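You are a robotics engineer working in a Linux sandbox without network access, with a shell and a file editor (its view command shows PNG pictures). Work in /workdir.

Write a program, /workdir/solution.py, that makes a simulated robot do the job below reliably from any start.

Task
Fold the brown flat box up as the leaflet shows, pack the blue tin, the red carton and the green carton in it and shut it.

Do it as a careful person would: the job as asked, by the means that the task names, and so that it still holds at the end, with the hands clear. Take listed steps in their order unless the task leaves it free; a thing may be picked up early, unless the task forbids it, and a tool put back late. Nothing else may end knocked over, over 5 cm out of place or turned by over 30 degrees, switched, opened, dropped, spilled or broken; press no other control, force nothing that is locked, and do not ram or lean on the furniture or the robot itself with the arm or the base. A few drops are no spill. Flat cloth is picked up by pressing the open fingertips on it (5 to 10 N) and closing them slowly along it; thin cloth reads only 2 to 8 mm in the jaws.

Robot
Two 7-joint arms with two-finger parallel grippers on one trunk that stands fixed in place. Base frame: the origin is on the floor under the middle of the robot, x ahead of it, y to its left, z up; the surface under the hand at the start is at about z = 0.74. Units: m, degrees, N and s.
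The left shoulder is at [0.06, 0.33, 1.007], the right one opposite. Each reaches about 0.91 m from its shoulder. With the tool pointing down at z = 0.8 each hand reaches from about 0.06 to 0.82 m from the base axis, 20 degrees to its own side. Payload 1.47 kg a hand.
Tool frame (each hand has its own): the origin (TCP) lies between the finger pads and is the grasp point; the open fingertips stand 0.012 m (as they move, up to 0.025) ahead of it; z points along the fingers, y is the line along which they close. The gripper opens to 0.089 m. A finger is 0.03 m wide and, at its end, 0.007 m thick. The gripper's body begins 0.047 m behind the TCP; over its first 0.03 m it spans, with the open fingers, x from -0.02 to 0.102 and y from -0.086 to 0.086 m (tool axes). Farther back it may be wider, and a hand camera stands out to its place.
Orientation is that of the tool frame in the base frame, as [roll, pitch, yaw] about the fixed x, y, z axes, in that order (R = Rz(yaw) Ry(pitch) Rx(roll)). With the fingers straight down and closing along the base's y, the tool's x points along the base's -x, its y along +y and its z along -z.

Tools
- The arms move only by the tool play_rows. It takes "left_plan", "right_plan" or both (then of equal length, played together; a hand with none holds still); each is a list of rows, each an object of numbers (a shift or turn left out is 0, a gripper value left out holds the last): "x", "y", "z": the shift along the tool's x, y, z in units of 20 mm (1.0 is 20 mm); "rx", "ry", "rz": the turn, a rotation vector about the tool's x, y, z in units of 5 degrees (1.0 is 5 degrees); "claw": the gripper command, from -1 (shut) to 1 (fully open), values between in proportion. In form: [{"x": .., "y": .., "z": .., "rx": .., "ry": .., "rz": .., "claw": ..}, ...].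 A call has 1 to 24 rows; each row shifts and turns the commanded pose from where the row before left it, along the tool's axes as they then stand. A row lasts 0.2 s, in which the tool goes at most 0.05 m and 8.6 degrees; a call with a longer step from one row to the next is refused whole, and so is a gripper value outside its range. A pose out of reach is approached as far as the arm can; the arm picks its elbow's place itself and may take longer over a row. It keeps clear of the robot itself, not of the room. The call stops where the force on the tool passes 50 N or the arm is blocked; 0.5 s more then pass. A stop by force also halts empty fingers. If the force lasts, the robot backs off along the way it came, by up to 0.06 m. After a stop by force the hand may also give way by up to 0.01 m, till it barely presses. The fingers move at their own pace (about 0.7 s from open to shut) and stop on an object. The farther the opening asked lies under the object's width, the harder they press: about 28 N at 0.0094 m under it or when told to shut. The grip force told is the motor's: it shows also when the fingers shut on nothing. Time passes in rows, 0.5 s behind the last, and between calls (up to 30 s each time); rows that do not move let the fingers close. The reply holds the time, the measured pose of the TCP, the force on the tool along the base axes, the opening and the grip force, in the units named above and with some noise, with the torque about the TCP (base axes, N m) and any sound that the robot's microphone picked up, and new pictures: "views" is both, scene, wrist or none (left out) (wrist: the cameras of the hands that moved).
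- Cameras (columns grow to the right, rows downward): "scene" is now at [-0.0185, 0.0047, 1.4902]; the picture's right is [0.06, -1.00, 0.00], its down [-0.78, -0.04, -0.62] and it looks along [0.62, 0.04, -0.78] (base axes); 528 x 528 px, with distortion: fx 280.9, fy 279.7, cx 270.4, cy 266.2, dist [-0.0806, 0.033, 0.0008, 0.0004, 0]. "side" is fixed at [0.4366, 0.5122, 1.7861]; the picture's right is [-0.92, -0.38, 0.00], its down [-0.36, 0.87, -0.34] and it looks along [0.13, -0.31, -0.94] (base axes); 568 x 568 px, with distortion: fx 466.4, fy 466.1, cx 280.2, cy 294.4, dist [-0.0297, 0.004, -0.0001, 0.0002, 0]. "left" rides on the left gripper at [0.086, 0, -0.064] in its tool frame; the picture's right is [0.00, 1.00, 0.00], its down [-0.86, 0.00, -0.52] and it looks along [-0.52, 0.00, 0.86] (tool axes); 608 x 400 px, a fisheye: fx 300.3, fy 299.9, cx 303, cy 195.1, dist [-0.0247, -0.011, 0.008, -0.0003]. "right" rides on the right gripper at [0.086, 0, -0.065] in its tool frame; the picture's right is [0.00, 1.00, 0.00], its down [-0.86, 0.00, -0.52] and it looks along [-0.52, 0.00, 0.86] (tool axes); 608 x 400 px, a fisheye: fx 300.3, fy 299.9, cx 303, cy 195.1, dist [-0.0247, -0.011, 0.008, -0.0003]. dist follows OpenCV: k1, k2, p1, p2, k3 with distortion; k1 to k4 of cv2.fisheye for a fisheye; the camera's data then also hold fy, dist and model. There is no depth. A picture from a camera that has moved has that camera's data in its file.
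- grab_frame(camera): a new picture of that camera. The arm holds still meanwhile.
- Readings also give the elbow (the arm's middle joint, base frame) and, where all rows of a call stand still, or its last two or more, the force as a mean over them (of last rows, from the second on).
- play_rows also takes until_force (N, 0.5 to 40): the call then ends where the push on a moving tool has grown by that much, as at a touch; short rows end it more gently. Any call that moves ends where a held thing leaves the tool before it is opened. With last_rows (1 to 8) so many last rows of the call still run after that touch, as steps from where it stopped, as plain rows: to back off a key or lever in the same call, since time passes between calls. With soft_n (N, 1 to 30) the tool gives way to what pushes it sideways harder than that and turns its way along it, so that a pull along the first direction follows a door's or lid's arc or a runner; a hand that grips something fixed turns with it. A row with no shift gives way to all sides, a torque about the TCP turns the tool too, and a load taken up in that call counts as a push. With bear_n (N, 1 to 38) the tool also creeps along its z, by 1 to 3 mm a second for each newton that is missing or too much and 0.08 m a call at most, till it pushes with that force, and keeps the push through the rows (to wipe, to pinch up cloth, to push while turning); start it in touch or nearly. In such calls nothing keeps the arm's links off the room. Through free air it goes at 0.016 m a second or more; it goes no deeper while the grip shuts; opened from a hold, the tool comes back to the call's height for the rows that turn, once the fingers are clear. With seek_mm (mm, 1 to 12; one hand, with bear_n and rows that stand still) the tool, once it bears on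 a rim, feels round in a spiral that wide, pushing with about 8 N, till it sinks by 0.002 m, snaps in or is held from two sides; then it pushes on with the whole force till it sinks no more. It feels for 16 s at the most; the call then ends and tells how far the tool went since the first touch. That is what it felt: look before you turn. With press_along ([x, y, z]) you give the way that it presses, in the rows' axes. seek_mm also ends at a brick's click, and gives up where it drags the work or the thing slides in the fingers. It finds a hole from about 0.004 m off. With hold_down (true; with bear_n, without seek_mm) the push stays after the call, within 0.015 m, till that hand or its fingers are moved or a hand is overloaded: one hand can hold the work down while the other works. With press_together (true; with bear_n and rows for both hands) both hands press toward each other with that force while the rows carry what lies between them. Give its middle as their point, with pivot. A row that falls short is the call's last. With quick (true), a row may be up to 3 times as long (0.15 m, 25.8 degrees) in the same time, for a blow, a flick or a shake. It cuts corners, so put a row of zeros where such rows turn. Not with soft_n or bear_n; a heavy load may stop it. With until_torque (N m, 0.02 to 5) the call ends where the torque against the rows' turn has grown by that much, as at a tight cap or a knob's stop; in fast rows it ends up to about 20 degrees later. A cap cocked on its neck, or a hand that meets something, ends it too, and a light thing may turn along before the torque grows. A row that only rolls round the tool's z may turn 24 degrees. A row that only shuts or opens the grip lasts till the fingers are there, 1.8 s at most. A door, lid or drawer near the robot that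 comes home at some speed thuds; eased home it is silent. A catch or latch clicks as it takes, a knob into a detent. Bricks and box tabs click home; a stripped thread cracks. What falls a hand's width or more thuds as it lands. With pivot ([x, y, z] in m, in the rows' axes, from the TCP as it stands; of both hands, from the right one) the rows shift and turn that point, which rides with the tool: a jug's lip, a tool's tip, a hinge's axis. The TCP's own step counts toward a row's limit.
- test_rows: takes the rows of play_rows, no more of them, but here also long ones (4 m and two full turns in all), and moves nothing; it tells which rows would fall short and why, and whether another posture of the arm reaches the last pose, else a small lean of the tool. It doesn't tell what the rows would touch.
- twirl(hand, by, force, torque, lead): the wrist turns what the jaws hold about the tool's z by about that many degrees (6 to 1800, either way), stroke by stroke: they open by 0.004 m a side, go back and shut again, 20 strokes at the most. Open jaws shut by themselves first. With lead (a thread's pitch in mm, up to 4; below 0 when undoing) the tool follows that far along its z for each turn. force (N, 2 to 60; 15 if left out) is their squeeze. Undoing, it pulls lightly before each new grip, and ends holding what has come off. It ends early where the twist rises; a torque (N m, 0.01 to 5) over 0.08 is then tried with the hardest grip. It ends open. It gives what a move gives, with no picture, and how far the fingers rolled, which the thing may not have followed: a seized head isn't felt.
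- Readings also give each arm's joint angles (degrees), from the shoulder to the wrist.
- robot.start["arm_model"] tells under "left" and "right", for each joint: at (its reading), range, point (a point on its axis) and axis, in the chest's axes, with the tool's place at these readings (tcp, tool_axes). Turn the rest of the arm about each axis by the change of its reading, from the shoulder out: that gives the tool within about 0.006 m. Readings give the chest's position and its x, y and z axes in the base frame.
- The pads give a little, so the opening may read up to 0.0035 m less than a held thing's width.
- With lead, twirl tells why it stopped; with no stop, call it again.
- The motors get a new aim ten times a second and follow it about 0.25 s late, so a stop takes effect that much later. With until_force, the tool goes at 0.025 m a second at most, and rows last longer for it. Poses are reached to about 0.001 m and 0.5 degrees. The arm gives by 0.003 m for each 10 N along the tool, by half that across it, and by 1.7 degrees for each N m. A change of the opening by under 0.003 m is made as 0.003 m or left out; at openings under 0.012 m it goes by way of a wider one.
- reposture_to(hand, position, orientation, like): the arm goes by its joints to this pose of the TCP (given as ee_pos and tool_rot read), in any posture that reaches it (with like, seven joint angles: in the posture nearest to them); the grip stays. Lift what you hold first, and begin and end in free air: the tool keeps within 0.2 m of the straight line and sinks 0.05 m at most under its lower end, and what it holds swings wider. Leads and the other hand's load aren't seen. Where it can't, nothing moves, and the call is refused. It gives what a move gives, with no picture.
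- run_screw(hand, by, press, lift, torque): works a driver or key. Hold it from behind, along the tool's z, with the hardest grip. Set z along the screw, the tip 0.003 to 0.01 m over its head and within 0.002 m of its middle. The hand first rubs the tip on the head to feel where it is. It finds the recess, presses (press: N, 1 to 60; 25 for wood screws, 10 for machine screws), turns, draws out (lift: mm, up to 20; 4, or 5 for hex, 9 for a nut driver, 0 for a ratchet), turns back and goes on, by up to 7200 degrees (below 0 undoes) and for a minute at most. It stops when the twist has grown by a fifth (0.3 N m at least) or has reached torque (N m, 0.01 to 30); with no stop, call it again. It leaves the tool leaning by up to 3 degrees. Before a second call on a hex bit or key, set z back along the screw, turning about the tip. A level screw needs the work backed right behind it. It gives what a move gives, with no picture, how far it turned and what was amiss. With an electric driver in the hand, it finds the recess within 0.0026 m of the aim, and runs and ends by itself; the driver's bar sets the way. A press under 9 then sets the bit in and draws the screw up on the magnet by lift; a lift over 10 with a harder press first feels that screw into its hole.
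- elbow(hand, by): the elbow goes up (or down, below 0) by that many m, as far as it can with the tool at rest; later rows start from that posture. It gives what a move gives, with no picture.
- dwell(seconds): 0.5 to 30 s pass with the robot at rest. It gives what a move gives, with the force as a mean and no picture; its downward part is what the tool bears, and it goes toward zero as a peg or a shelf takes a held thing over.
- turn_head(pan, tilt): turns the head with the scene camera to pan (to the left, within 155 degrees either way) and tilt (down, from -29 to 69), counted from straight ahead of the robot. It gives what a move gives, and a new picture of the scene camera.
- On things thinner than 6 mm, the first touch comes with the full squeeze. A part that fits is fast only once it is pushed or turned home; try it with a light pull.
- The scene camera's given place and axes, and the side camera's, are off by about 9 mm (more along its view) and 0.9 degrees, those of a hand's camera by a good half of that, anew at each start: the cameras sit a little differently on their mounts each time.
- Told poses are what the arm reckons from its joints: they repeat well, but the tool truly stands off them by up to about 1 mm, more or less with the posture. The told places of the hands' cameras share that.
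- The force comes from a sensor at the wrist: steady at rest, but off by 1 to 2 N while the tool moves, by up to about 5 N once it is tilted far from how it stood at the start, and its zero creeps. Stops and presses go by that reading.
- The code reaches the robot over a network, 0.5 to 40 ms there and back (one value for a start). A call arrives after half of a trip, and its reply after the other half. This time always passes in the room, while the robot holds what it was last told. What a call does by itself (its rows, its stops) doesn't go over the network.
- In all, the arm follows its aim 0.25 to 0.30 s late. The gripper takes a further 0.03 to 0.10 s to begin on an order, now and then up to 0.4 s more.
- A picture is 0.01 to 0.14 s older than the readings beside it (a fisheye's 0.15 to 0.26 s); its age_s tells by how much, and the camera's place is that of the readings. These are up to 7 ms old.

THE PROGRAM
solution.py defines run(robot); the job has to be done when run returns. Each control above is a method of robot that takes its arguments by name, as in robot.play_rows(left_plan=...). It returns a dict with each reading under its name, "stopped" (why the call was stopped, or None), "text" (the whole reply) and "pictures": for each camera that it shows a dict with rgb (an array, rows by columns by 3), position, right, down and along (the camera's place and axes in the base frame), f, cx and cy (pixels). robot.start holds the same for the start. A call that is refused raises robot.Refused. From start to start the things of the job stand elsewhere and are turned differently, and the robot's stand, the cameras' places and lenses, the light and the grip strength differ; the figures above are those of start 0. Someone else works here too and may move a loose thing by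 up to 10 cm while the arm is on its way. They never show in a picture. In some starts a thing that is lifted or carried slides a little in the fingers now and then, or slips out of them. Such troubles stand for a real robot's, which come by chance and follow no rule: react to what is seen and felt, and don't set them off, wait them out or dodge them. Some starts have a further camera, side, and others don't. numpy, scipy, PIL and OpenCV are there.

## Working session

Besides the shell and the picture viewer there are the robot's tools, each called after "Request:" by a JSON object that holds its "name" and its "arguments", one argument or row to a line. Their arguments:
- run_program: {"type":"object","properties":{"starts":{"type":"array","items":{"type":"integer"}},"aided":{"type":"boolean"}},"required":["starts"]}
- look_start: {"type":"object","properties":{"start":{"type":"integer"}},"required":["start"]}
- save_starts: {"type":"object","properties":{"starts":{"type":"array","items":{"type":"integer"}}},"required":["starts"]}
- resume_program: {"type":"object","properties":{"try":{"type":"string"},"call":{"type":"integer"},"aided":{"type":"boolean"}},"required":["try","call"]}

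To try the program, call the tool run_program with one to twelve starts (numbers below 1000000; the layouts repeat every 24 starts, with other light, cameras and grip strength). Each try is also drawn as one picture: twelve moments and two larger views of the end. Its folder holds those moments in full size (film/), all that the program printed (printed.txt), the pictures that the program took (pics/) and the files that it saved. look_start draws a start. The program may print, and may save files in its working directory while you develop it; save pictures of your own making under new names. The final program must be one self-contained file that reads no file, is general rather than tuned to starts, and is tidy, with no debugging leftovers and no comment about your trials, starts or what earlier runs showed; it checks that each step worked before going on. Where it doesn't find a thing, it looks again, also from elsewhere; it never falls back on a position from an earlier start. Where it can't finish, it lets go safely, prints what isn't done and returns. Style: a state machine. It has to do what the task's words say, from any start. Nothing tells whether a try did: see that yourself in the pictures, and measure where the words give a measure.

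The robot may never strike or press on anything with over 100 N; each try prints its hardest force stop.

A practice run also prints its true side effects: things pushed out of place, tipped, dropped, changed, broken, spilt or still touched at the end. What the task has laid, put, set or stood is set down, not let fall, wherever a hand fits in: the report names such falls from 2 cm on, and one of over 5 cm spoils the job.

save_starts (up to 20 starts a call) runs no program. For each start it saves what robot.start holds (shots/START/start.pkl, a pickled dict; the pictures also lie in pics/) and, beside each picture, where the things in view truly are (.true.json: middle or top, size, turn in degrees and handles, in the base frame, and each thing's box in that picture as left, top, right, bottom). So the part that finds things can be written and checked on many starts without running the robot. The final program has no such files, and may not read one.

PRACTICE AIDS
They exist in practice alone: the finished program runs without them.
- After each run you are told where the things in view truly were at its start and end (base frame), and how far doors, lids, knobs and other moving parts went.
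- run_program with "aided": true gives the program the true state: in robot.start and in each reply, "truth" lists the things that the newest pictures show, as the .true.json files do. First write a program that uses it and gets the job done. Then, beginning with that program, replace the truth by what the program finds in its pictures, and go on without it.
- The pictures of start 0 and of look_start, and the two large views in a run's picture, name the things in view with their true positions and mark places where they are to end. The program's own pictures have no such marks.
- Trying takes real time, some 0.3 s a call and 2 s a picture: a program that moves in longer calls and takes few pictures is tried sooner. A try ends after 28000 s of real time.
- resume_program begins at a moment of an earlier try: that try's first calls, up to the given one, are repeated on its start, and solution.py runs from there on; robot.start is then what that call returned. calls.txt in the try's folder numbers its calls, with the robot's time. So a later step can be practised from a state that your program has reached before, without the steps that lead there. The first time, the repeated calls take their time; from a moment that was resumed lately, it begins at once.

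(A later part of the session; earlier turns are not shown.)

Request:
{"name": "run_program", "arguments": {
  "starts": [17,9],
  "aided": true
}}

```text
start 17: the program ran to its end; ended at 1515 s after 802 calls; force stops 0; side effects: gift tubes was dropped, not set down; red carton was let fall 5 cm into its place; picture: runs/051_start17/film.png
truly, at the start (base frame, m): brown flat box middle [0.425, 0.197, 0.741], turned 0.0 degrees; blue tin middle [0.257, -0.141, 0.755], turned -79.0 degrees; brown flat box inside top [0.425, 0.199, 0.743], turned 0.0 degrees; red carton middle [0.34, -0.128, 0.756], turned -84.0 degrees; green carton middle [0.417, -0.115, 0.755], turned -84.0 degrees; brown flat box back wall middle [0.424, 0.303, 0.741], turned to -0.0 degrees (shut 90.0, open 0.0); brown flat box left side middle [0.299, 0.197, 0.741], turned to 0.0 degrees (shut 90.0, open 0.0); brown flat box front wall middle [0.425, 0.091, 0.741], turned to -0.0 degrees (shut 90.0, open 0.0); goods board middle [0.334, -0.128, 0.743], turned -81.0 degrees; brown flat box right side middle [0.551, 0.198, 0.741], turned to 0.0 degrees (shut 90.0, open 0.0); brown flat box wall top middle [0.426, 0.064, 0.741], turned to -0.0 degrees (shut 90.0, open 0.0); brown flat box left back ear middle [0.299, 0.302, 0.741], turned to 0.0 degrees (shut 90.0, open 0.0); brown flat box left front ear middle [0.3, 0.089, 0.741], turned to -0.0 degrees (shut 90.0, open 0.0); brown flat box right back ear middle [0.55, 0.303, 0.741], turned to 0.0 degrees (shut 90.0, open 0.0); box leaflet middle [0.691, 0.187, 0.873], turned -99.0 degrees; brown flat box inner wall middle [0.426, 0.037, 0.741], turned to -0.0 degrees (shut 90.0, open 0.0)
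truly, at the end (base frame, m): brown flat box middle [0.405, 0.132, 0.741], turned -6.0 degrees; blue tin middle [0.416, 0.184, 0.752], turned 173.0 degrees; brown flat box inside top [0.405, 0.134, 0.743], turned -6.0 degrees; red carton middle [0.373, 0.14, 0.762], turned 173.0 degrees; green carton middle [0.417, -0.115, 0.755], turned -84.0 degrees; brown flat box lid flap middle [0.433, 0.403, 0.822], turned to 67.2 degrees (shut 90.0, open 0.0); brown flat box left lid wing middle [0.33, 0.338, 0.793], turned to 93.9 degrees (shut 90.0, open 0.0); brown flat box lid middle [0.425, 0.332, 0.775], turned to 14.3 degrees (shut 90.0, open 0.0); brown flat box left back ear middle [0.339, 0.221, 0.766], turned to 82.8 degrees (shut 90.0, open 0.0); brown flat box right lid wing middle [0.521, 0.318, 0.793], turned to 90.7 degrees (shut 90.0, open 0.0); brown flat box back wall middle [0.416, 0.237, 0.744], turned to 6.8 degrees (shut 90.0, open 0.0); thumb nut middle [0.495, -0.392, 0.748], turned 90.0 degrees; brown flat box left side middle [0.304, 0.142, 0.766], turned to 89.3 degrees (shut 90.0, open 0.0); brown flat box right back ear middle [0.488, 0.205, 0.766], turned to 85.0 degrees (shut 90.0, open 0.0); bearing cap middle [0.515, -0.439, 0.746], turned -90.0 degrees; thumb nut middle [0.553, -0.392, 0.748], turned 90.0 degrees
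truly, parts that move: brown flat box back wall turns from 90 (shut) to 0 (open) degrees: -0 at the start, -0.9 to 88.1 on the way, 6.8 at the end; brown flat box left side turns from 90 (shut) to 0 (open) degrees: 0 at the start, 0 to 134 on the way, 89.3 at the end; brown flat box front wall turns from 90 (shut) to 0 (open) degrees: -0 at the start, -0 to 90.6 on the way, 89.4 at the end; brown flat box right side turns from 90 (shut) to 0 (open) degrees: 0 at the start, 0 to 134.1 on the way, 88.8 at the end; brown flat box wall top turns from 90 (shut) to 0 (open) degrees: -0 at the start, -1.4 to 83.3 on the way, 82.5 at the end; brown flat box left back ear turns from 90 (shut) to 0 (open) degrees: 0 at the start, -0.1 to 157.8 on the way, 82.8 at the end; brown flat box left front ear turns from 90 (shut) to 0 (open) degrees: -0 at the start, -0 to 140.7 on the way, 89.6 at the end; brown flat box right back ear turns from 90 (shut) to 0 (open) degrees: 0 at the start, -0.1 to 162 on the way, 85 at the end
Trouble in 'pack the blue tin': dropped on purpose
Trouble in 'pack the red carton': dropped on purpose
Trouble in 'pack the red carton': the fingers get no hold of the red carton
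Trouble in 'pack the red carton': the fingers get no hold of the red carton
Trouble in 'pack the red carton': the fingers get no hold of the red carton

start 9: the program ran to its end; ended at 1507 s after 818 calls; force stops 0; side effects: green carton was let fall 5 cm into its place; picture: runs/051_start9/film.png
truly, at the start (base frame, m): brown flat box middle [0.358, 0.163, 0.741], turned -20.0 degrees; blue tin middle [0.256, -0.159, 0.755], turned -106.0 degrees; brown flat box inside top [0.358, 0.165, 0.743], turned -20.0 degrees; red carton middle [0.336, -0.185, 0.756], turned -111.0 degrees; green carton middle [0.411, -0.209, 0.755], turned -111.0 degrees; goods board middle [0.331, -0.183, 0.743], turned -108.0 degrees; brown flat box right side middle [0.476, 0.12, 0.741], turned to 0.0 degrees (shut 90.0, open 0.0); brown flat box back wall middle [0.394, 0.263, 0.741], turned to -0.0 degrees (shut 90.0, open 0.0); brown flat box right back ear middle [0.511, 0.219, 0.741], turned to 0.0 degrees (shut 90.0, open 0.0); brown flat box front wall middle [0.321, 0.064, 0.741], turned to -0.0 degrees (shut 90.0, open 0.0); brown flat box right front ear middle [0.439, 0.019, 0.741], turned to -0.0 degrees (shut 90.0, open 0.0); brown flat box lid middle [0.428, 0.357, 0.741], turned to 0.0 degrees (shut 90.0, open 0.0); brown flat box right lid wing middle [0.538, 0.32, 0.741], turned to 0.0 degrees (shut 90.0, open 0.0); brown flat box wall top middle [0.312, 0.038, 0.741], turned to -0.0 degrees (shut 90.0, open 0.0); brown flat box left side middle [0.239, 0.206, 0.741], turned to 0.0 degrees (shut 90.0, open 0.0); brown flat box left back ear middle [0.276, 0.305, 0.741], turned to 0.0 degrees (shut 90.0, open 0.0)
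truly, at the end (base frame, m): brown flat box middle [0.45, 0.094, 0.741], turned 1.0 degrees; blue tin middle [0.451, 0.139, 0.752], turned -173.0 degrees; brown flat box inside top [0.45, 0.096, 0.743], turned 1.0 degrees; red carton middle [0.411, 0.063, 0.753], turned -179.0 degrees; green carton middle [0.517, 0.103, 0.763], turned -173.0 degrees; brown flat box lid flap middle [0.448, 0.368, 0.818], turned to 67.1 degrees (shut 90.0, open 0.0); brown flat box left lid wing middle [0.353, 0.291, 0.791], turned to 93.6 degrees (shut 90.0, open 0.0); brown flat box lid middle [0.448, 0.295, 0.773], turned to 13.3 degrees (shut 90.0, open 0.0); brown flat box right lid wing middle [0.545, 0.293, 0.791], turned to 90.1 degrees (shut 90.0, open 0.0); brown flat box left back ear middle [0.375, 0.171, 0.766], turned to 91.0 degrees (shut 90.0, open 0.0); goods board middle [0.331, -0.183, 0.743], turned -108.0 degrees; thumb nut middle [0.495, -0.442, 0.748], turned 90.0 degrees; brown flat box back wall middle [0.449, 0.2, 0.744], turned to 6.5 degrees (shut 90.0, open 0.0); brown flat box left side middle [0.348, 0.093, 0.766], turned to 89.3 degrees (shut 90.0, open 0.0); brown flat box right back ear middle [0.524, 0.174, 0.766], turned to 86.5 degrees (shut 90.0, open 0.0); bearing cap middle [0.515, -0.489, 0.746], turned -90.0 degrees
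truly, parts that move: brown flat box right side turns from 90 (shut) to 0 (open) degrees: 0 at the start, 0 to 134.2 on the way, 88.8 at the end; brown flat box back wall turns from 90 (shut) to 0 (open) degrees: -0 at the start, -0.5 to 89.6 on the way, 6.5 at the end; brown flat box right back ear turns from 90 (shut) to 0 (open) degrees: 0 at the start, -0.1 to 160.8 on the way, 86.5 at the end; brown flat box front wall turns from 90 (shut) to 0 (open) degrees: -0 at the start, -0 to 90.6 on the way, 89.4 at the end; brown flat box right front ear turns from 90 (shut) to 0 (open) degrees: -0 at the start, -0.2 to 140.3 on the way, 89.6 at the end; brown flat box lid turns from 90 (shut) to 0 (open) degrees: 0 at the start, -0.3 to 79.6 on the way, 13.3 at the end; brown flat box right lid wing turns from 90 (shut) to 0 (open) degrees: 0 at the start, -0.6 to 154.5 on the way, 90.1 at the end; brown flat box wall top turns from 90 (shut) to 0 (open) degrees: -0 at the start, -0.3 to 83.3 on the way, 82.4 at the end
Trouble in 'pack the blue tin': dropped on purpose
Trouble in 'pack the red carton': stopped in row 10 (right hand): the held thing left the tool; the commanded pose is now the measured one
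Trouble in 'pack the green carton': dropped on purpose
Trouble in 'pack the green carton': the fingers get no hold of the green carton
Trouble in 'pack the green carton': the fingers get no hold of the green carton
Trouble in 'pack the green carton': the fingers get no hold of the green carton
```

```bash
cd /workdir && W=200 ./LL 051_start17 20 20 | grep -vE 'move/travel' | head -150
```

```text
## /workdir/runs/051_start17
== 20 pack the red carton call 369 try 0 real 2102
371 feel/see_clos t750 R[-35.4 -261.4 102.1] F[0.3 0.1 0. ] w88.8 |
GOODS red carton [ 340.3 -127.1 -84.5] [ 0.3 0.9 -0.5]
375 feel/take t758 R[-37. -263. 6.2] F[0.5 0.1 0.3] w62.2 TOUCH |
376 move/take t759 R[-37.3 -263.8 11.6] F[0.3 0.1 -0.2] w62.2 |
GOODS red carton [ 340.7 -127.4 -84.4] [ 0.7 0.6 -0.4]
379 move/grip t761 R[-37.3 -263.5 9. ] F[0.2 0.1 0.3] w45.9 g26 |
LOOK 28 127/0.51 x 405>404.6(+0.6) y 131>128.9(-2.1) yaw -6>-5.9(-0.3) BW 7>4.4(-2.4) LID 14>16.9(+2.1)
384 move/grip t768 R[-35.7 -5.5 78.6] F[0.4 0. -0.1] w55.9 |
385 wait/_set_dow t770 |
!! DROP red carton -5 (array([-37.1, -6.8, 23. ]), 29, 174.0)
!! Trouble in 'pack the red carton': dropped on purpose
LOOK 29 449/0.60 x 404>404.9(+0.9) y 129>131.0(+0.1) yaw -6>-5.8(-0.2) BW 7>5.0(-1.8) LID 14>15.6(+0.8)
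== 20 pack the red carton call 407 try 1 real 2220
409 feel/see_clos t809 R[-35.7 -6.6 100.3] F[0.1 0.3 -0.1] w88.8 |
GOODS red carton tilt29 [359.8 130.1 -6.5] [-7.2 2.1 -0.5]
413 feel/take t815 R[-44.8 -6.4 22.4] F[0.3 -0.1 0.9] w62.2 TOUCH |
415 feel/see_clos t819 R[-44.1 -5.3 101.9] F[0.4 0.3 -0.1] w88.8 |
GOODS red carton tilt29 [360. 130.2 -6.4] [-7. 2.2 -0.4]
419 feel/take t826 R[-44.3 -5. 22.1] F[0.4 0.1 0.2] w52.9 TOUCH |
LOOK 32 84/0.56 x 405>404.7(+0.7) y 131>131.1(+0.1) yaw -6>-6.0(-0.3) BW 5>6.8(-0.0) LID 16>14.9(+0.1)
424 feel/drag_cle t836 R[-44.8 -6.2 36.8] F[0.3 0.3 -0.1] TOUCH |
425 drag_c/pick t840 R[-44.4 -34.3 21.6] F[0.3 0.2 -0.2] |
427 feel/see_clos t843 R[-44.5 -5.1 102. ] F[0.3 0.2 -0.1] w88.8 |
GOODS red carton tilt28 [360.4 130.6 -6.2] [-7.6 1.6 -0.2]
431 feel/take t850 R[-44.1 -4.7 22.3] F[0.3 0.3 0. ] w62.2 TOUCH |
433 feel/see_clos t854 R[-43.7 -5.8 102. ] F[0.4 0.1 0. ] w88.8 |
GOODS red carton tilt28 [360.4 130.7 -6.1] [-7.6 1.7 -0.1]
437 feel/take t861 R[-43.4 -5.2 22.1] F[0.4 0.2 0.2] w52.9 TOUCH |
439 feel/see_clos t865 R[-44.4 -4.7 102.7] F[0.3 0.3 0. ] w88.8 |
GOODS red carton tilt28 [360.8 130.8 -6.2] [-7.2 1.8 -0.2]
443 feel/see_clos t869 R[-44.1 -4.5 102.2] F[0.2 0.2 -0.2] w88.8 |
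GOODS red carton tilt28 [360.8 130.9 -6.2] [-7.2 1.9 -0.2]
447 feel/take t876 R[-15.4 -4.5 22.1] F[0.1 0. 0.3] w59.9 TOUCH |
449 feel/see_clos t880 R[-43.4 -5. 102.6] F[0.2 0. 0.1] w88.8 |
GOODS red carton tilt28 [360.4 130.8 -6.2] [-7.6 1.8 -0.2]
453 feel/see_clos t884 R[-44.1 -5.3 102.6] F[0.4 0.2 0. ] w88.8 |
GOODS red carton tilt28 [360.5 130.8 -6.2] [-7.5 1.8 -0.2]
457 feel/take t892 R[6. -5.4 22.3] F[0.4 0.1 0.3] w59.9 TOUCH |
LOOK 39 76/0.53 x 405>405.4(+1.4) y 131>131.6(+0.6) yaw -6>-5.8(-0.1) BW 7>7.4(+0.6) LID 15>13.7(-1.0)
462 feel/drag_cle t900 R[-44.4 -6.1 36.5] F[0.2 0.3 -0.2] TOUCH |
463 drag_c/pick t905 R[-44.5 -34. 21.9] F[-0.4 -0.7 3.9] |
465 feel/see_clos t908 R[-44.9 -5.1 100. ] F[0.3 0.3 0. ] w88.8 |
GOODS red carton tilt28 [361.4 132.4 -6.3] [-6.6 2.4 -0.3]
469 feel/take t915 R[-43.7 -3.3 22.3] F[0.2 -0.2 0.6] w62.2 TOUCH |
471 feel/see_clos t919 R[-44. -4.3 102.5] F[0.4 0.3 0. ] w88.8 |
GOODS red carton tilt28 [361.4 132.3 -6.3] [-6.6 2.3 -0.3]
475 feel/take t926 R[-43.5 -3.6 22.1] F[0.4 0.3 0.2] w52.9 TOUCH |
477 feel/see_clos t929 R[-44.1 -4.2 102.6] F[0.3 0.2 0. ] w88.8 |
GOODS red carton tilt28 [361.6 132.2 -6.4] [-6.4 2.2 -0.4]
481 feel/see_clos t934 R[-44.2 -4.3 101.7] F[0.2 0.2 0.1] w88.8 |
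GOODS red carton tilt28 [361.5 132.2 -6.2] [-6.5 2.2 -0.2]
485 feel/take t941 R[-15.2 -4.4 22. ] F[0.3 0.1 0.3] w59.9 TOUCH |
487 feel/see_clos t945 R[-44.2 -4. 102.3] F[0.2 0.3 0.2] w88.8 |
GOODS red carton tilt28 [361.3 132.6 -6.3] [-6.7 2.6 -0.3]
491 feel/see_clos t949 R[-44.2 -3.7 102.8] F[0.2 0.1 -0.1] w88.8 |
GOODS red carton tilt28 [361.3 132.6 -6.3] [-6.7 2.6 -0.3]
495 feel/take t956 R[5.5 -4. 22.1] F[-0. 0.1 0.7] w59.9 TOUCH |
LOOK 46 79/0.54 x 405>405.2(+1.2) y 132>131.1(+0.1) yaw -6>-5.9(-0.3) BW 7>7.8(+1.0) LID 14>13.3(-1.4)
500 feel/drag_cle t965 R[-44.2 -2.7 37.3] F[0.2 -0.3 0.4] TOUCH |
501 drag_c/pick t970 R[-44.8 -32.8 21.5] F[-1.8 -1.2 4.7] |
503 feel/see_clos t973 R[-43.5 -3.5 99.9] F[0.2 0.3 0.1] w88.8 |
GOODS red carton tilt28 [361.9 133.4 -6.6] [-7.1 2.4 -0.6]
507 feel/take t980 R[-42.5 -2.9 22.3] F[0.2 -0.1 0.9] w62.2 TOUCH |
509 feel/see_clos t984 R[-43.1 -2. 102. ] F[0.1 0.2 0.1] w88.8 |
GOODS red carton tilt28 [361.8 132.9 -6.4] [-7.2 1.9 -0.4]
513 feel/take t990 R[-43.1 -2.2 22.2] F[0.2 0.2 0.5] w52.9 TOUCH |
LOOK 49 78/0.53 x 405>405.5(+1.3) y 131>131.2(+0.2) yaw -6>-5.9(-0.1) BW 8>7.7(+0.9) LID 13>13.3(-1.4)
518 feel/drag_cle t1000 R[-44.1 -3. 36.5] F[0.1 0.1 0.1] TOUCH |
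519 drag_c/pick t1004 R[-44. -34.1 20.3] F[0.2 0.2 0.2] |
!! Trouble in 'pack the red carton': the fingers get no hold of the red carton
LOOK 50 430/0.58 x 404>405.3(+0.3) y 129>131.5(+0.6) yaw -6>-5.9(-0.2) BW 8>4.9(-1.9) LID 13>15.6(+1.0)
== 20 pack the red carton call 541 try 2 real 2702
543 feel/see_clos t1045 R[-44.7 -2.9 102.1] F[0.3 0.2 0.2] w88.8 |
GOODS red carton tilt28 [362.5 134.1 -6.6] [-6.5 2.1 -0.6]
547 feel/take t1052 R[-43.7 -2. 22.3] F[0.2 -0.1 0.8] w62.2 TOUCH |
549 feel/see_clos t1056 R[-43.1 -0.7 101.8] F[0.1 0.3 0.2] w88.8 |
GOODS red carton tilt28 [362.5 134.1 -6.6] [-6.5 2.1 -0.6]
553 feel/take t1062 R[-43.4 -0.7 22.2] F[0.4 0.2 0.6] w52.9 TOUCH |
LOOK 53 82/0.57 x 405>405.0(+0.2) y 132>131.5(+0.5) yaw -6>-6.0(-0.2) BW 5>6.4(-0.4) LID 16>15.1(+0.5)
558 feel/drag_cle t1072 R[-42.6 -2.3 36.6] F[0.1 -0.3 0.7] TOUCH |
559 drag_c/pick t1076 R[-42.8 -34.4 20.8] F[0.2 0.3 0.1] |
561 feel/see_clos t1080 R[-42.9 -1.1 101.4] F[0.1 0.4 0.2] w88.8 |
GOODS red carton tilt28 [362.7 134.7 -6.6] [-7.3 1.7 -0.6]
565 feel/take t1086 R[-42.3 -1.5 22.1] F[0. 0.6 0.7] w62.2 TOUCH |
567 feel/see_clos t1090 R[-42.4 -0.3 102.4] F[0.2 0.2 0.3] w88.8 |
GOODS red carton tilt28 [363. 134.7 -6.5] [-7. 1.7 -0.5]
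571 feel/take t1097 R[-42.3 -1.1 22.4] F[0.2 0.1 0.8] w52.9 TOUCH |
573 feel/see_clos t1101 R[-41.8 -1.6 102.2] F[0.2 0.3 0.2] w88.8 |
GOODS red carton tilt28 [362.9 134.5 -6.6] [-7.1 1.5 -0.6]
577 feel/take t1108 R[-70.6 -0.4 21.9] F[-0.4 0.3 1.3] w59.9 TOUCH |
579 feel/see_clos t1112 R[-42.7 -2. 101.2] F[0.1 0.4 0.2] w88.8 |
GOODS red carton tilt28 [362.9 134.7 -6.6] [-7.1 1.7 -0.6]
583 feel/take t1118 R[-13.7 -2.1 22.3] F[0. 0. 0.9] w59.9 TOUCH |
585 feel/see_clos t1122 R[-42.2 -1.3 102. ] F[0.1 0.3 0.2] w88.8 |
GOODS red carton tilt28 [363. 134.6 -6.8] [-7. 1.6 -0.8]
589 feel/see_clos t1127 R[-42.3 -1.4 102. ] F[0.1 0.2 0.2] w88.8 |
GOODS red carton tilt28 [362.8 134.7 -6.6] [-7.2 1.7 -0.6]
593 feel/take t1134 R[8.3 -1.8 22.2] F[0.1 0. 1. ] w59.9 TOUCH |
LOOK 60 81/0.57 x 405>406.3(+1.3) y 132>131.5(+0.5) yaw -6>-5.8(-0.2) BW 6>7.5(+0.7) LID 15>13.8(-0.8)
598 feel/drag_cle t1143 R[-44.1 -1.3 36.4] F[0.1 0.2 0.1] TOUCH | FBE=92
599 drag_c/pick t1148 R[-44.2 -34.3 20.2] F[0.3 0.3 0.2] |
601 feel/see_clos t1152 R[-44.1 -0.7 102. ] F[-0. 0.3 0. ] w88.8 |
GOODS red carton tilt28 [363.7 136.2 -6.7] [-6.3 2.2 0.3]
605 feel/take t1158 R[-43.1 1.1 22.5] F[0.1 0.1 0.7] w62.2 TOUCH |
607 feel/see_clos t1162 R[-42.6 0.3 101.9] F[0.1 0.2 0.3] w88.8 |
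GOODS red carton tilt28 [363.4 136. -6.7] [-6.6 2. 0.3]
611 feel/take t1169 R[-43.1 0. 22.3] F[0.3 0.2 0.5] w52.9 TOUCH |
613 feel/see_clos t1173 R[-44.1 -0.3 102.1] F[-0. 0.2 0.2] w88.8 |
GOODS red carton tilt28 [363.6 136.1 -6.8] [-6.4 2.1 0.2]
617 feel/take t1180 R[-72.6 1.3 22.2] F[-0.1 -0.3 0.6] w59.9 TOUCH |
619 feel/see_clos t1184 R[-42.6 -0.3 102. ] F[0.1 0.2 0.2] w88.8 |
GOODS red carton tilt28 [363.8 135.9 -6.6] [-6.2 1.9 0.4]
623 feel/take t1190 R[-13.9 -0.8 22. ] F[-0.1 -0.2 0.8] w59.9 TOUCH |
625 feel/see_clos t1194 R[-42.5 -0.6 102.4] F[0.2 0.3 0.1] w88.8 |
GOODS red carton tilt28 [363.6 136. -6.6] [-6.4 2. 0.4]
629 feel/see_clos t1199 R[-42.9 -0.1 102.6] F[-0. 0.3 0.4] w88.8 |
GOODS red carton tilt28 [363.7 136.1 -6.6] [-6.3 2.1 0.4]
633 feel/take t1206 R[7.4 -0.8 22.1] F[-0.1 0.4 0.7] w59.9 TOUCH |
LOOK 67 86/0.58 x 406>405.8(+0.8) y 132>131.5(+0.3) yaw -6>-5.9(-0.3) BW 8>7.9(+1.1) LID 14>13.1(-1.5)
638 feel/drag_cle t1215 R[-42.1 0.6 36.8] F[0. -0.1 0.3] TOUCH | NBE=90
639 drag_c/pick t1219 R[-42.5 -34. 21.3] F[0.1 0. 0.1] | FBE=91
641 feel/see_clos t1223 R[-42.7 1.4 101.5] F[0.2 0.1 0.2] w88.8 |
GOODS red carton tilt28 [364.3 137.2 -6.8] [-6.7 2.2 0.2]
645 feel/take t1230 R[-41.9 2.5 22.3] F[0.1 -0.1 0.6] w62.2 TOUCH |
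647 feel/see_clos t1234 R[-41.9 1.5 102. ] F[0. 0. 0.1] w88.8 |
GOODS red carton tilt28 [364.2 137.1 -6.7] [-6.8 2.1 0.3]
651 feel/take t1241 R[-42.4 1.3 22.2] F[0.1 -0.5 0.9] w52.9 TOUCH |
LOOK 70 82/0.55 x 406>405.3(+0.3) y 132>131.9(+0.5) yaw -6>-6.0(-0.2) BW 8>7.9(+1.1) LID 13>13.1(-1.4)
656 feel/drag_cle t1250 R[-40.8 0.2 35.8] F[0.1 -0.1 -0.1] TOUCH | NBE=88
657 drag_c/pick t1255 R[-40.9 -34.2 16.5] F[0.1 0. 0.1] |
!! Trouble in 'pack the red carton': the fingers get no hold of the red carton
LOOK 71 452/0.60 x 405>405.5(+0.6) y 130>131.9(+0.0) yaw -6>-5.9(-0.2) BW 8>5.0(-1.8) LID 13>15.4(+0.9)
== 20 pack the red carton call 679 try 3 real 3251
681 feel/see_clos t1294 R[-43.4 0.9 101.3] F[0. 0. -0.2] w88.8 |
GOODS red carton tilt27 [365.1 138.5 -6.9] [-6.9 2.5 0.1]
685 feel/take t1301 R[-42.6 2.1 22.5] F[0.1 -0.1 0.5] w62.2 TOUCH |
687 feel/see_clos t1305 R[-39.8 2.1 101.4] F[0.3 0.1 0. ] w88.8 |
GOODS red carton tilt27 [365.1 138.2 -6.9] [-6.9 2.2 0.1]
691 feel/take t1311 R[-40.4 2.3 22.1] F[0. -0.1 0.8] w52.9 TOUCH |
LOOK 74 84/0.56 x 406>405.6(+0.6) y 132>132.0(+0.4) yaw -6>-6.0(-0.2) BW 5>6.3(-0.5) LID 15>15.1(+0.6)
696 feel/drag_cle t1321 R[-40.5 2. 36.5] F[0. -0.2 0.4] TOUCH | FBE=89
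697 drag_c/pick t1326 R[-40.9 -34.8 17.4] F[0. 0. 0.] | NBE=86
699 feel/see_clos t1330 R[-41.1 2.6 102.4] F[0. 0. 0.] w88.8 |
GOODS red carton tilt27 [365.6 139.2 -6.9] [-6.4 2.2 0.1]
703 feel/take t1337 R[-41.2 3.6 22.1] F[0.1 -0.3 0.6] w62.2 TOUCH |
705 feel/see_clos t1341 R[-40.7 2.8 102.6] F[0.1 0. 0. ] w88.8 |
GOODS red carton tilt27 [365.7 139.2 -6.8] [-6.3 2.2 0.2]
709 feel/take t1348 R[-40.4 2.9 22.2] F[0. 0. 0.1] w52.9 TOUCH |
```

View /workdir/runs/051_start17/film.png

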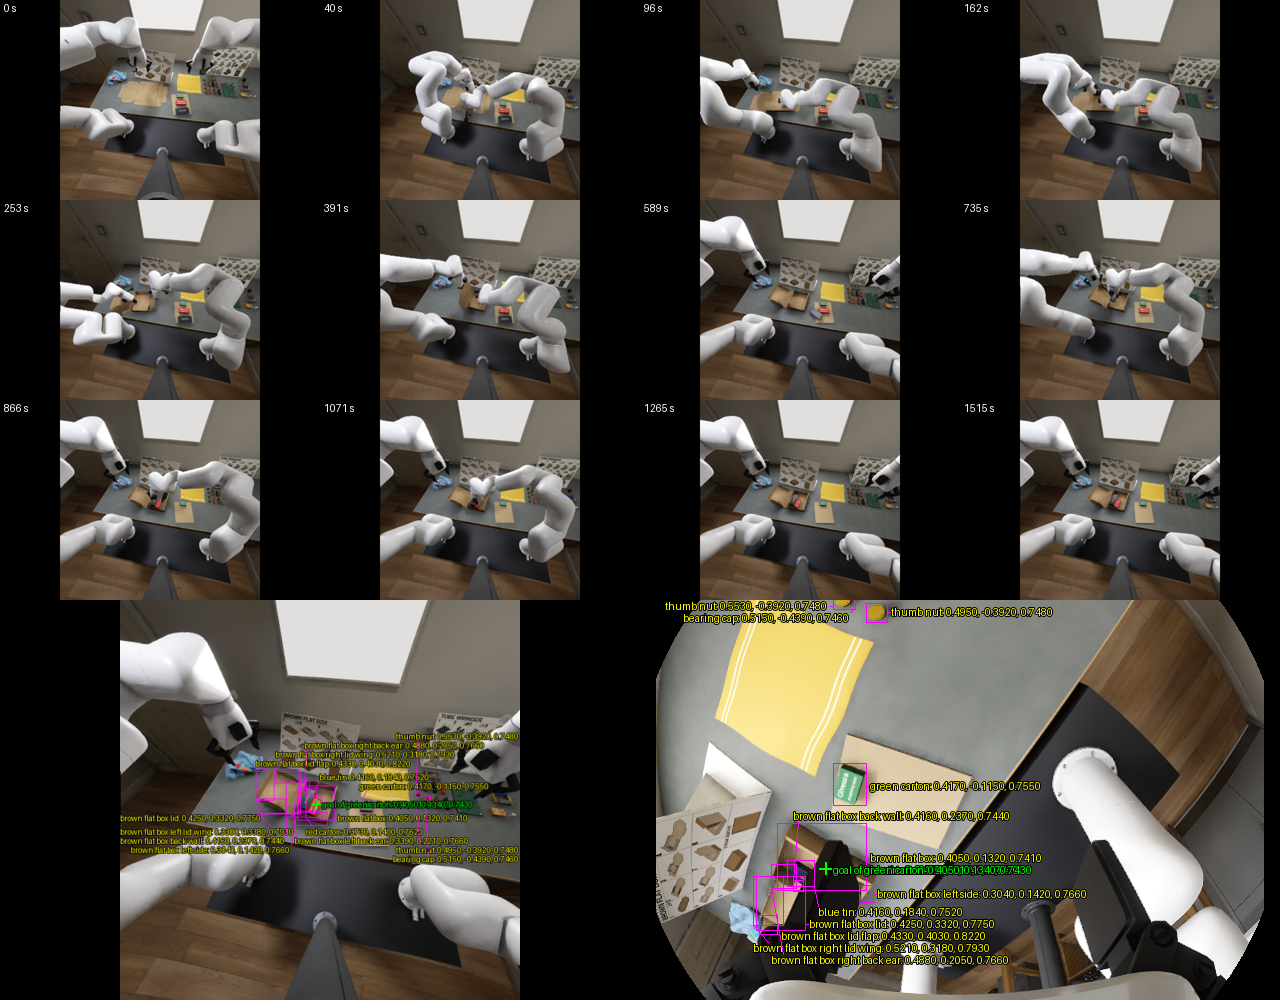

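```bash
cd /workdir && grep -rl "gift" --include=*.json --include=*.txt . | head; echo; W=170 ./LL 051_start17 19 19 | grep -vE 'move/travel' | head -60; echo; W=170 ./LL 051_start9 20 21 | grep -vE 'move/travel' | head -110
```

```text
## /workdir/runs/051_start17
== 19 pack the blue tin call 255 try 0 real 1691
256 releas/travel t546 R[1.2 -0.9 21.1] F[0.4 0.2 0.3] | box[0.4 0.8 0.4]
259 feel/see_clos t556 R[-116.2 -281.6 102.4] F[0.3 0.1 0. ] w88.8 |
GOODS blue tin [ 257.1 -139.5 -78.5] [0.1 1.5 0.5]
263 feel/take t563 R[-116.6 -283.2 6.4] F[0.3 0.2 0. ] w71.8 |
264 feel/take t564 R[-116.5 -283.3 6.2] F[0.2 -0.3 1. ] w71.8 TOUCH |
265 move/take t565 R[-117.8 -283. 12.3] F[0.3 0.3 -0.2] w71.8 |
GOODS blue tin [ 257.3 -141.3 -79.4] [ 0.3 -0.3 -0.4]
268 move/grip t567 R[-117.6 -283.2 8.6] F[0.4 0.9 0. ] w55.9 g27 |
LOOK 11 115/0.46 x 404>404.4(+0.4) y 130>127.9(-2.8) yaw -6>-6.0(-0.4) BW 11>10.4(+3.6) LID 7>9.2(-5.6)
273 move/grip t575 R[-86.9 -199.9 80.3] F[0.3 0.1 -0.1] w65.1 |
274 wait/_set_dow t577 |
!! DROP blue tin -200 (array([ -85.4, -195.2, 24. ]), 22, -122.0)
!! Trouble in 'pack the blue tin': dropped on purpose
LOOK 12 425/0.57 x 403>405.0(+1.0) y 128>131.0(+0.1) yaw -6>-5.8(-0.1) BW 11>5.1(-1.7) LID 7>15.4(+0.6)
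== 19 pack the blue tin call 296 try 1 real 1835
298 feel/see_clos t618 R[-89.3 -201.3 102.2] F[0.5 0.3 0. ] w88.8 |
GOODS blue tin tilt22 [292.5 -56.3 56.3] [-5.5 -1.3 -1.7]
302 feel/take t626 R[-93.5 -198.1 26. ] F[0. -0.1 1.1] w72.2 TOUCH |
304 feel/see_clos t630 R[-92.9 -197.9 102. ] F[0.6 0.3 -0.4] w88.8 |
GOODS blue tin tilt22 [293.1 -60.9 58.1] [-4.9 -5.9 0.1]
308 feel/take t636 R[-92.2 -202.3 26.5] F[-0. 0.2 0.7] w62.9 TOUCH |
LOOK 15 76/0.54 x 405>406.0(+2.0) y 131>130.6(-0.2) yaw -6>-5.8(-0.1) BW 5>7.1(+0.3) LID 15>14.6(-0.2)
313 feel/drag_cle t648 R[-92.8 -202.4 38. ] F[-0.1 0.1 1.3] TOUCH |
314 drag_c/pick t652 R[-121.2 -187.9 24.7] F[0.4 -0.4 2. ] |
316 feel/see_clos t656 R[-93.5 -201.8 101.4] F[0.3 0.2 -0.2] w88.8 |
GOODS blue tin tilt22 [293.6 -60.5 58.3] [-4.4 -6.5 0.3]
320 feel/take t663 R[-93.2 -201.8 26.1] F[-0.4 -0.2 1.2] w72.2 TOUCH |
322 feel/see_clos t667 R[-92.2 -201.2 102. ] F[0.3 0. -0.2] w88.8 |
GOODS blue tin tilt22 [293.1 -60.4 58.3] [-4.9 -6.4 0.3]
326 feel/take t673 R[-93.2 -201.6 26.5] F[0.1 0.1 1. ] w62.9 TOUCH |
328 feel/see_clos t677 R[-93. -200.5 102.2] F[0.4 0.2 -0.1] w88.8 |
GOODS blue tin tilt22 [293.3 -60.1 58.2] [-4.7 -6.1 0.2]
332 feel/take t684 R[-108.9 -234.1 25.9] F[-0.6 0. 1.3] w69.9 TOUCH |
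334 feel/see_clos t688 R[-92.8 -200.7 102.1] F[0.3 0.2 0. ] w88.8 |
GOODS blue tin tilt22 [293.4 -59.9 58.1] [-4.6 -5.9 0.1]
338 feel/take t696 R[-76.3 -167.8 6. ] F[0.4 0.5 0.2] w69.9 TOUCH |
339 move/take t696 R[-76.9 -168. 11.1] F[0.2 0.1 -0.1] w69.9 |
340 move/grip t698 R[-76.6 -167.7 9.5] F[0.2 0.4 -0.1] w58.8 g28 |
342 feel/set_down t706 R[-132.2 -246.9 15.7] F[0.4 0.1 -1.3] w58.8 g28 |
343 feel/set_down t706 R[-132.2 -247. 15.3] F[0.3 0.2 -1.4] w58.8 g28 TOUCH |
344 move/grip t708 R[-132. -246.8 16.7] F[0.4 0.1 -0.2] w64.8 |
345 move/set_down t709 R[-131.4 -247.4 155.1] F[0.4 0.1 -0.1] w64.8 |
347 feel/see_clos t713 R[-131.2 -247.4 102.2] F[0.4 0.2 0.2] w88.8 |
GOODS blue tin [ 261.9 -129.5 -75.6] [0.9 0.5 0.4]
351 feel/see_clos t717 R[-116.5 -273.4 101.4] F[0.4 0.1 0. ] w88.8 |
GOODS blue tin [ 261.8 -128.4 -75.6] [0.8 1.6 0.4]
355 feel/take t725 R[-116.7 -271.4 6.6] F[0.3 0.6 1. ] w72.2 TOUCH |
356 move/take t726 R[-118.2 -272.7 12. ] F[0.5 0.2 -0.1] w71.8 |
GOODS blue tin [ 261.2 -130.1 -75.6] [ 0.2 -0.1 0.4]
359 move/grip t728 R[-117.8 -272.4 8.8] F[0.4 1.4 0.5] w55.9 g27 |
LOOK 23 122/0.49 x 406>404.7(+0.7) y 131>128.5(-2.2) yaw -6>-5.9(-0.3) BW 7>4.3(-2.5) LID 15>16.6(+1.8)
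364 feel/set_down t739 R[-0. 40.3 6.3] F[0.3 0.2 -1.3] w55.9 g27 TOUCH |
365 move/grip t740 R[0.1 40.5 7.8] F[0.4 0.2 0. ] w62.5 |
366 move/set_down t742 R[0.2 40.7 96.9] F[0.5 0.1 0. ] w62.5 |
LOOK 24 86/0.59 x 406>404.6(+0.6) y 131>130.9(-0.2) yaw -6>-6.0(-0.3) BW 7>7.3(+0.6) LID 15>14.1(-0.7)
GOODS blue tin [410.2 171. -6.1] [ 1.2 0. -0.1]

## /workdir/runs/051_start9
== 20 pack the red carton call 329 try 0 real 1927
331 feel/see_clos t670 R[-112.4 -278.9 100.8] F[-0.3 0. 0. ] w88.3 |
GOODS red carton [ 335.9 -185.9 69.3] [-0.1 -0.9 0.3]
335 feel/take t678 R[-115.2 -277.8 6.2] F[-0.8 0.5 0.9] w62.4 TOUCH |
336 move/take t678 R[-116.2 -277.4 11.9] F[-0.3 -0.3 0.1] w62.4 |
GOODS red carton [ 335.9 -185.6 69.7] [-0.1 -0.6 0.7]
339 move/grip t681 R[-116.3 -277.4 9.2] F[-0.1 -0.2 0.5] w46.1 g20 |
LOOK 24 151/0.58 x 449>449.4(+0.7) y 93>91.8(-0.9) yaw 1>0.8(+0.5) BW 6>4.4(-2.0) LID 14>14.7(+1.1)
!! Trouble in 'pack the red carton': stopped in row 10 (right hand): the held thing left the tool; 
346 move/grip t688 R[-53. -79. 79.] F[-0.5 0.2 0.5] w59.5 |
LOOK 25 338/0.52 x 447>448.9(+0.2) y 91>92.5(-0.2) yaw 0>0.7(+0.2) BW 6>4.4(-2.0) LID 14>14.2(+0.6)
== 20 pack the red carton call 366 try 1 real 2032
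368 feel/see_clos t724 R[-54.9 -79.6 100.7] F[-0.5 0.3 0.1] w88.3 |
GOODS red carton [383.7 -38.7 29.6] [2.7 2.3 0.6]
372 feel/see_clos t730 R[-68.5 -131.8 101.1] F[-0.2 0.1 0.1] w88.3 |
GOODS red carton [383.2 -38.8 29.5] [2.2 2.2 0.5]
376 feel/take t737 R[-69.2 -131.7 4.4] F[-0.4 0.5 0.4] w61.6 |
377 feel/take t738 R[-69.4 -132. 2.7] F[-0.6 0.3 0.1] w61.6 TOUCH |
378 move/take t739 R[-67.2 -130.6 7.8] F[-0.5 0.3 0. ] w61.6 |
GOODS red carton [386. -39.1 29.8] [5. 1.9 0.8]
381 move/grip t741 R[-67.3 -130.7 4.9] F[-0.3 0.3 0.2] w46.1 g20 |
LOOK 29 146/0.58 x 449>449.0(+0.3) y 93>91.6(-1.2) yaw 1>0.8(+0.4) BW 4>4.7(-1.8) LID 14>14.1(+0.7)
386 feel/set_down t750 R[-36.9 -29.6 7.9] F[0.5 0.6 0.3] w46.1 g20 TOUCH |
387 move/grip t751 R[-35.8 -29.5 8.8] F[-0.3 0.4 0.1] w52.0 |
388 move/set_down t752 R[-35.2 -30.8 95.9] F[-0.2 0.3 -0.5] w52.0 |
LOOK 30 101/0.63 x 449>448.9(+0.3) y 93>92.6(-0.1) yaw 1>0.5(+0.3) BW 4>6.6(+0.2) LID 14>13.1(-0.3)
GOODS blue tin [446.8 131.6 1. ] [-0.2 0.6 0. ]
GOODS red carton [409.1 62.2 1.6] [-0.9 0.2 0.6]
== 21 pack the green carton call 391 try 0 real 2109
393 feel/see_clos t760 R[-36.5 -303.5 102.2] F[-0.2 0.6 0. ] w88.8 |
GOODS green carton [ 410.3 -209.7 69.2] [ 0.3 -0.7 0.2]
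397 feel/take t768 R[-41.4 -301.8 6.3] F[-0.1 0.7 0.5] w57.9 TOUCH |
398 move/take t769 R[-41.8 -302.1 11.2] F[-0.4 0.2 0.2] w57.9 |
GOODS green carton [ 410.3 -210.1 69.8] [ 0.3 -1.1 0.8]
401 move/grip t771 R[-41.5 -302. 8.3] F[-0.5 0.1 0.1] w41.6 g18 |
LOOK 35 169/0.66 x 449>449.0(+0.4) y 93>91.9(-0.8) yaw 1>0.8(+0.4) BW 7>4.6(-1.9) LID 13>14.3(+0.9)
406 move/grip t777 R[66.4 10.1 77.5] F[-0.6 0.3 -0.3] w51.5 |
407 wait/_set_dow t779 |
!! DROP green carton 10 (array([69.1, 9.8, 27. ]), 32, -180.0)
!! Trouble in 'pack the green carton': dropped on purpose
410 move/grip t781 R[66.4 10.1 78.9] F[-0.5 0.3 -0.1] w59.5 |
LOOK 36 402/0.58 x 449>448.9(+0.2) y 90>92.8(+0.1) yaw 1>0.7(+0.2) BW 7>5.0(-1.5) LID 13>13.6(+0.2)
== 21 pack the green carton call 430 try 1 real 2225
432 feel/see_clos t819 R[65.5 8.9 100.5] F[-0.4 0.1 -0.3] w88.3 |
GOODS green carton tilt32 [500.6 104.9 1. ] [-17.4 1.9 1. ]
436 feel/take t826 R[50.4 10.5 22.4] F[-0.2 -0.4 0.6] w57.6 TOUCH |
438 feel/see_clos t830 R[52.6 11. 102. ] F[0.3 0.3 -0.1] w88.3 |
GOODS green carton tilt32 [504.7 104. -0. ] [-13.3 1. 0. ]
442 feel/take t836 R[55.9 10.4 22.1] F[-0.4 -0.1 0.3] w48.3 TOUCH |
LOOK 39 103/0.65 x 449>449.2(+0.6) y 93>92.6(+0.0) yaw 1>0.5(+0.2) BW 5>7.0(+0.5) LID 14>12.8(-0.6)
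447 feel/drag_cle t845 R[55.2 10.8 51. ] F[-0.5 0.3 0.2] TOUCH |
448 drag_c/pick t850 R[55.1 -29.7 19. ] F[0.2 0.3 -0.1] |
449 drag_c/pick t851 R[54.8 -33.2 15.6] F[-0. -0.2 0.3] |
451 feel/see_clos t855 R[56.2 10.9 102.2] F[-0.2 0.3 -0.1] w88.8 |
GOODS green carton tilt39 [502.2 92. 8.1] [-12.8 0. 0.1]
455 feel/take t862 R[53.7 -0.7 22.2] F[-0.3 -0.4 0.5] w57.9 TOUCH |
457 feel/see_clos t866 R[52.7 -1.4 101.7] F[-0.3 0.4 -0.4] w88.8 |
GOODS green carton tilt39 [502.8 92.3 7.7] [-12.2 0.3 -0.3]
461 feel/take t873 R[52.9 -1.2 21.9] F[-0.2 0.1 0.3] w48.8 TOUCH |
463 feel/see_clos t877 R[54.2 -0.9 102.1] F[-0.2 0.4 -0.3] w88.8 |
GOODS green carton tilt39 [502.4 92. 7.6] [-12.6 0. -0.4]
467 feel/take t883 R[35.3 -3.3 22.4] F[-0.2 -0.4 0.7] w55.7 TOUCH |
469 feel/see_clos t887 R[52.7 -1.1 101.5] F[-0.3 0.2 0.1] w88.8 |
GOODS green carton tilt39 [503.1 92.2 8. ] [-11.9 0.2 0. ]
473 feel/see_clos t892 R[53.4 -1.1 102.1] F[0. 0.2 0. ] w88.8 |
GOODS green carton tilt39 [502.8 92.4 7.2] [-12.2 0.4 -0.8]
477 feel/take t899 R[21.8 -4.9 22.1] F[-0.1 0.4 0.7] w56.0 TOUCH |
479 feel/see_clos t904 R[53.3 -1.3 101.9] F[-0.3 0.5 0. ] w88.8 |
GOODS green carton tilt39 [502.6 92. 7.7] [-12.4 -0. -0.3]
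LOOK 46 114/0.67 x 449>449.3(+0.1) y 93>92.8(+0.0) yaw 0>0.5(-0.1) BW 7>7.5(+1.0) LID 13>11.9(-1.5)
486 feel/drag_cle t913 R[52.4 -1.3 39.6] F[-0.5 0.1 0. ] TOUCH |
487 drag_c/pick t918 R[56.5 -33.1 13.3] F[-0.1 0.3 0.1] |
489 feel/see_clos t922 R[53.5 -1.4 102. ] F[0. 0.1 -0.3] w88.8 |
GOODS green carton tilt39 [503. 93.3 7.7] [-13. -0.7 -0.3]
493 feel/take t928 R[54.1 -0.2 22. ] F[-0. -0.4 0.2] w57.9 TOUCH |
495 feel/see_clos t932 R[53.4 0.7 101.9] F[-0.6 0. -0.3] w88.8 |
GOODS green carton tilt39 [503.2 93.5 7.9] [-12.8 -0.5 -0.1]
499 feel/take t939 R[53.7 0.5 22.1] F[-0.3 -0.3 0.5] w48.8 TOUCH |
501 feel/see_clos t943 R[53.5 0. 102.3] F[-0.1 0.1 -0.4] w88.8 |
GOODS green carton tilt39 [503.1 93.5 7.5] [-12.9 -0.5 -0.5]
505 feel/take t950 R[35.2 -2.3 22.4] F[-0.5 -0.4 0.4] w56.0 TOUCH |
507 feel/see_clos t954 R[53.2 -0.5 101.7] F[-0.3 0.3 -0.1] w88.8 |
GOODS green carton tilt39 [503.3 93.6 7.8] [-12.7 -0.4 -0.2]
511 feel/see_clos t958 R[53.8 0.2 102.3] F[-0.4 0.3 0.1] w88.8 |
GOODS green carton tilt39 [503.2 93.7 7.4] [-12.8 -0.3 -0.6]
515 feel/take t965 R[21.7 -3.7 22.2] F[-0.2 0.1 0.6] w55.7 TOUCH |
517 feel/see_clos t969 R[54.2 0.4 102.2] F[-0.3 0.1 0.4] w88.8 |
GOODS green carton tilt39 [503. 93.5 7.5] [-13. -0.5 -0.5]
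LOOK 53 117/0.69 x 449>449.6(+0.2) y 93>92.8(-0.2) yaw 1>0.6(+0.1) BW 7>7.9(+1.4) LID 12>11.3(-2.1)
524 feel/drag_cle t978 R[53.7 1. 39.7] F[0. 0. 0.3] TOUCH |
525 drag_c/pick t983 R[57.6 -32.1 13.6] F[-0.5 -0.2 -0.4] |
527 feel/see_clos t988 R[53.5 0.8 101.9] F[-0.1 -0.2 0. ] w88.8 |
GOODS green carton tilt38 [503.3 94.2 6.5] [-12.7 0.2 -0.5]
531 feel/take t994 R[53.8 1.3 21.8] F[-0.1 0. 0. ] w57.9 TOUCH |
533 feel/see_clos t998 R[53.5 1.3 102.5] F[0. 0.2 -0.1] w88.8 |
GOODS green carton tilt38 [503.7 93.8 7.6] [-12.3 -0.2 0.6]
537 feel/take t1005 R[53.8 0.7 22.2] F[0.3 0.1 0.4] w48.8 TOUCH |
LOOK 56 108/0.68 x 450>449.3(-0.1) y 93>93.1(+0.1) yaw 1>0.6(+0.1) BW 8>7.9(+1.4) LID 11>11.3(-2.1)
542 feel/drag_cle t1014 R[54.8 0. 38.4] F[0.3 -0.4 0.4] TOUCH |
543 drag_c/pick t1019 R[58.3 -32.4 14. ] F[-0.4 -0.1 -0.3] |
!! Trouble in 'pack the green carton': the fingers get no hold of the green carton
LOOK 57 416/0.62 x 450>449.5(+0.1) y 91>92.9(-0.1) yaw 1>0.7(+0.2) BW 8>4.3(-2.2) LID 11>14.0(+0.6)
== 21 pack the green carton call 565 try 2 real 2727
567 feel/see_clos t1058 R[52.6 0.2 101. ] F[-0. -0.1 0.4] w88.8 |
GOODS green carton tilt37 [503.4 94.7 6.7] [-12.6 -0.3 -0.3]
571 feel/take t1064 R[52.9 0.9 22. ] F[0.3 -0.1 0. ] w57.9 TOUCH |
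573 feel/see_clos t1068 R[53.4 0.8 102. ] F[0. 0. -0.1] w88.8 |
GOODS green carton tilt37 [503.5 94.9 6.4] [-12.5 -0.1 -0.6]
577 feel/take t1075 R[53.6 1.5 22.3] F[0. 0. 0.8] w48.8 TOUCH |
```

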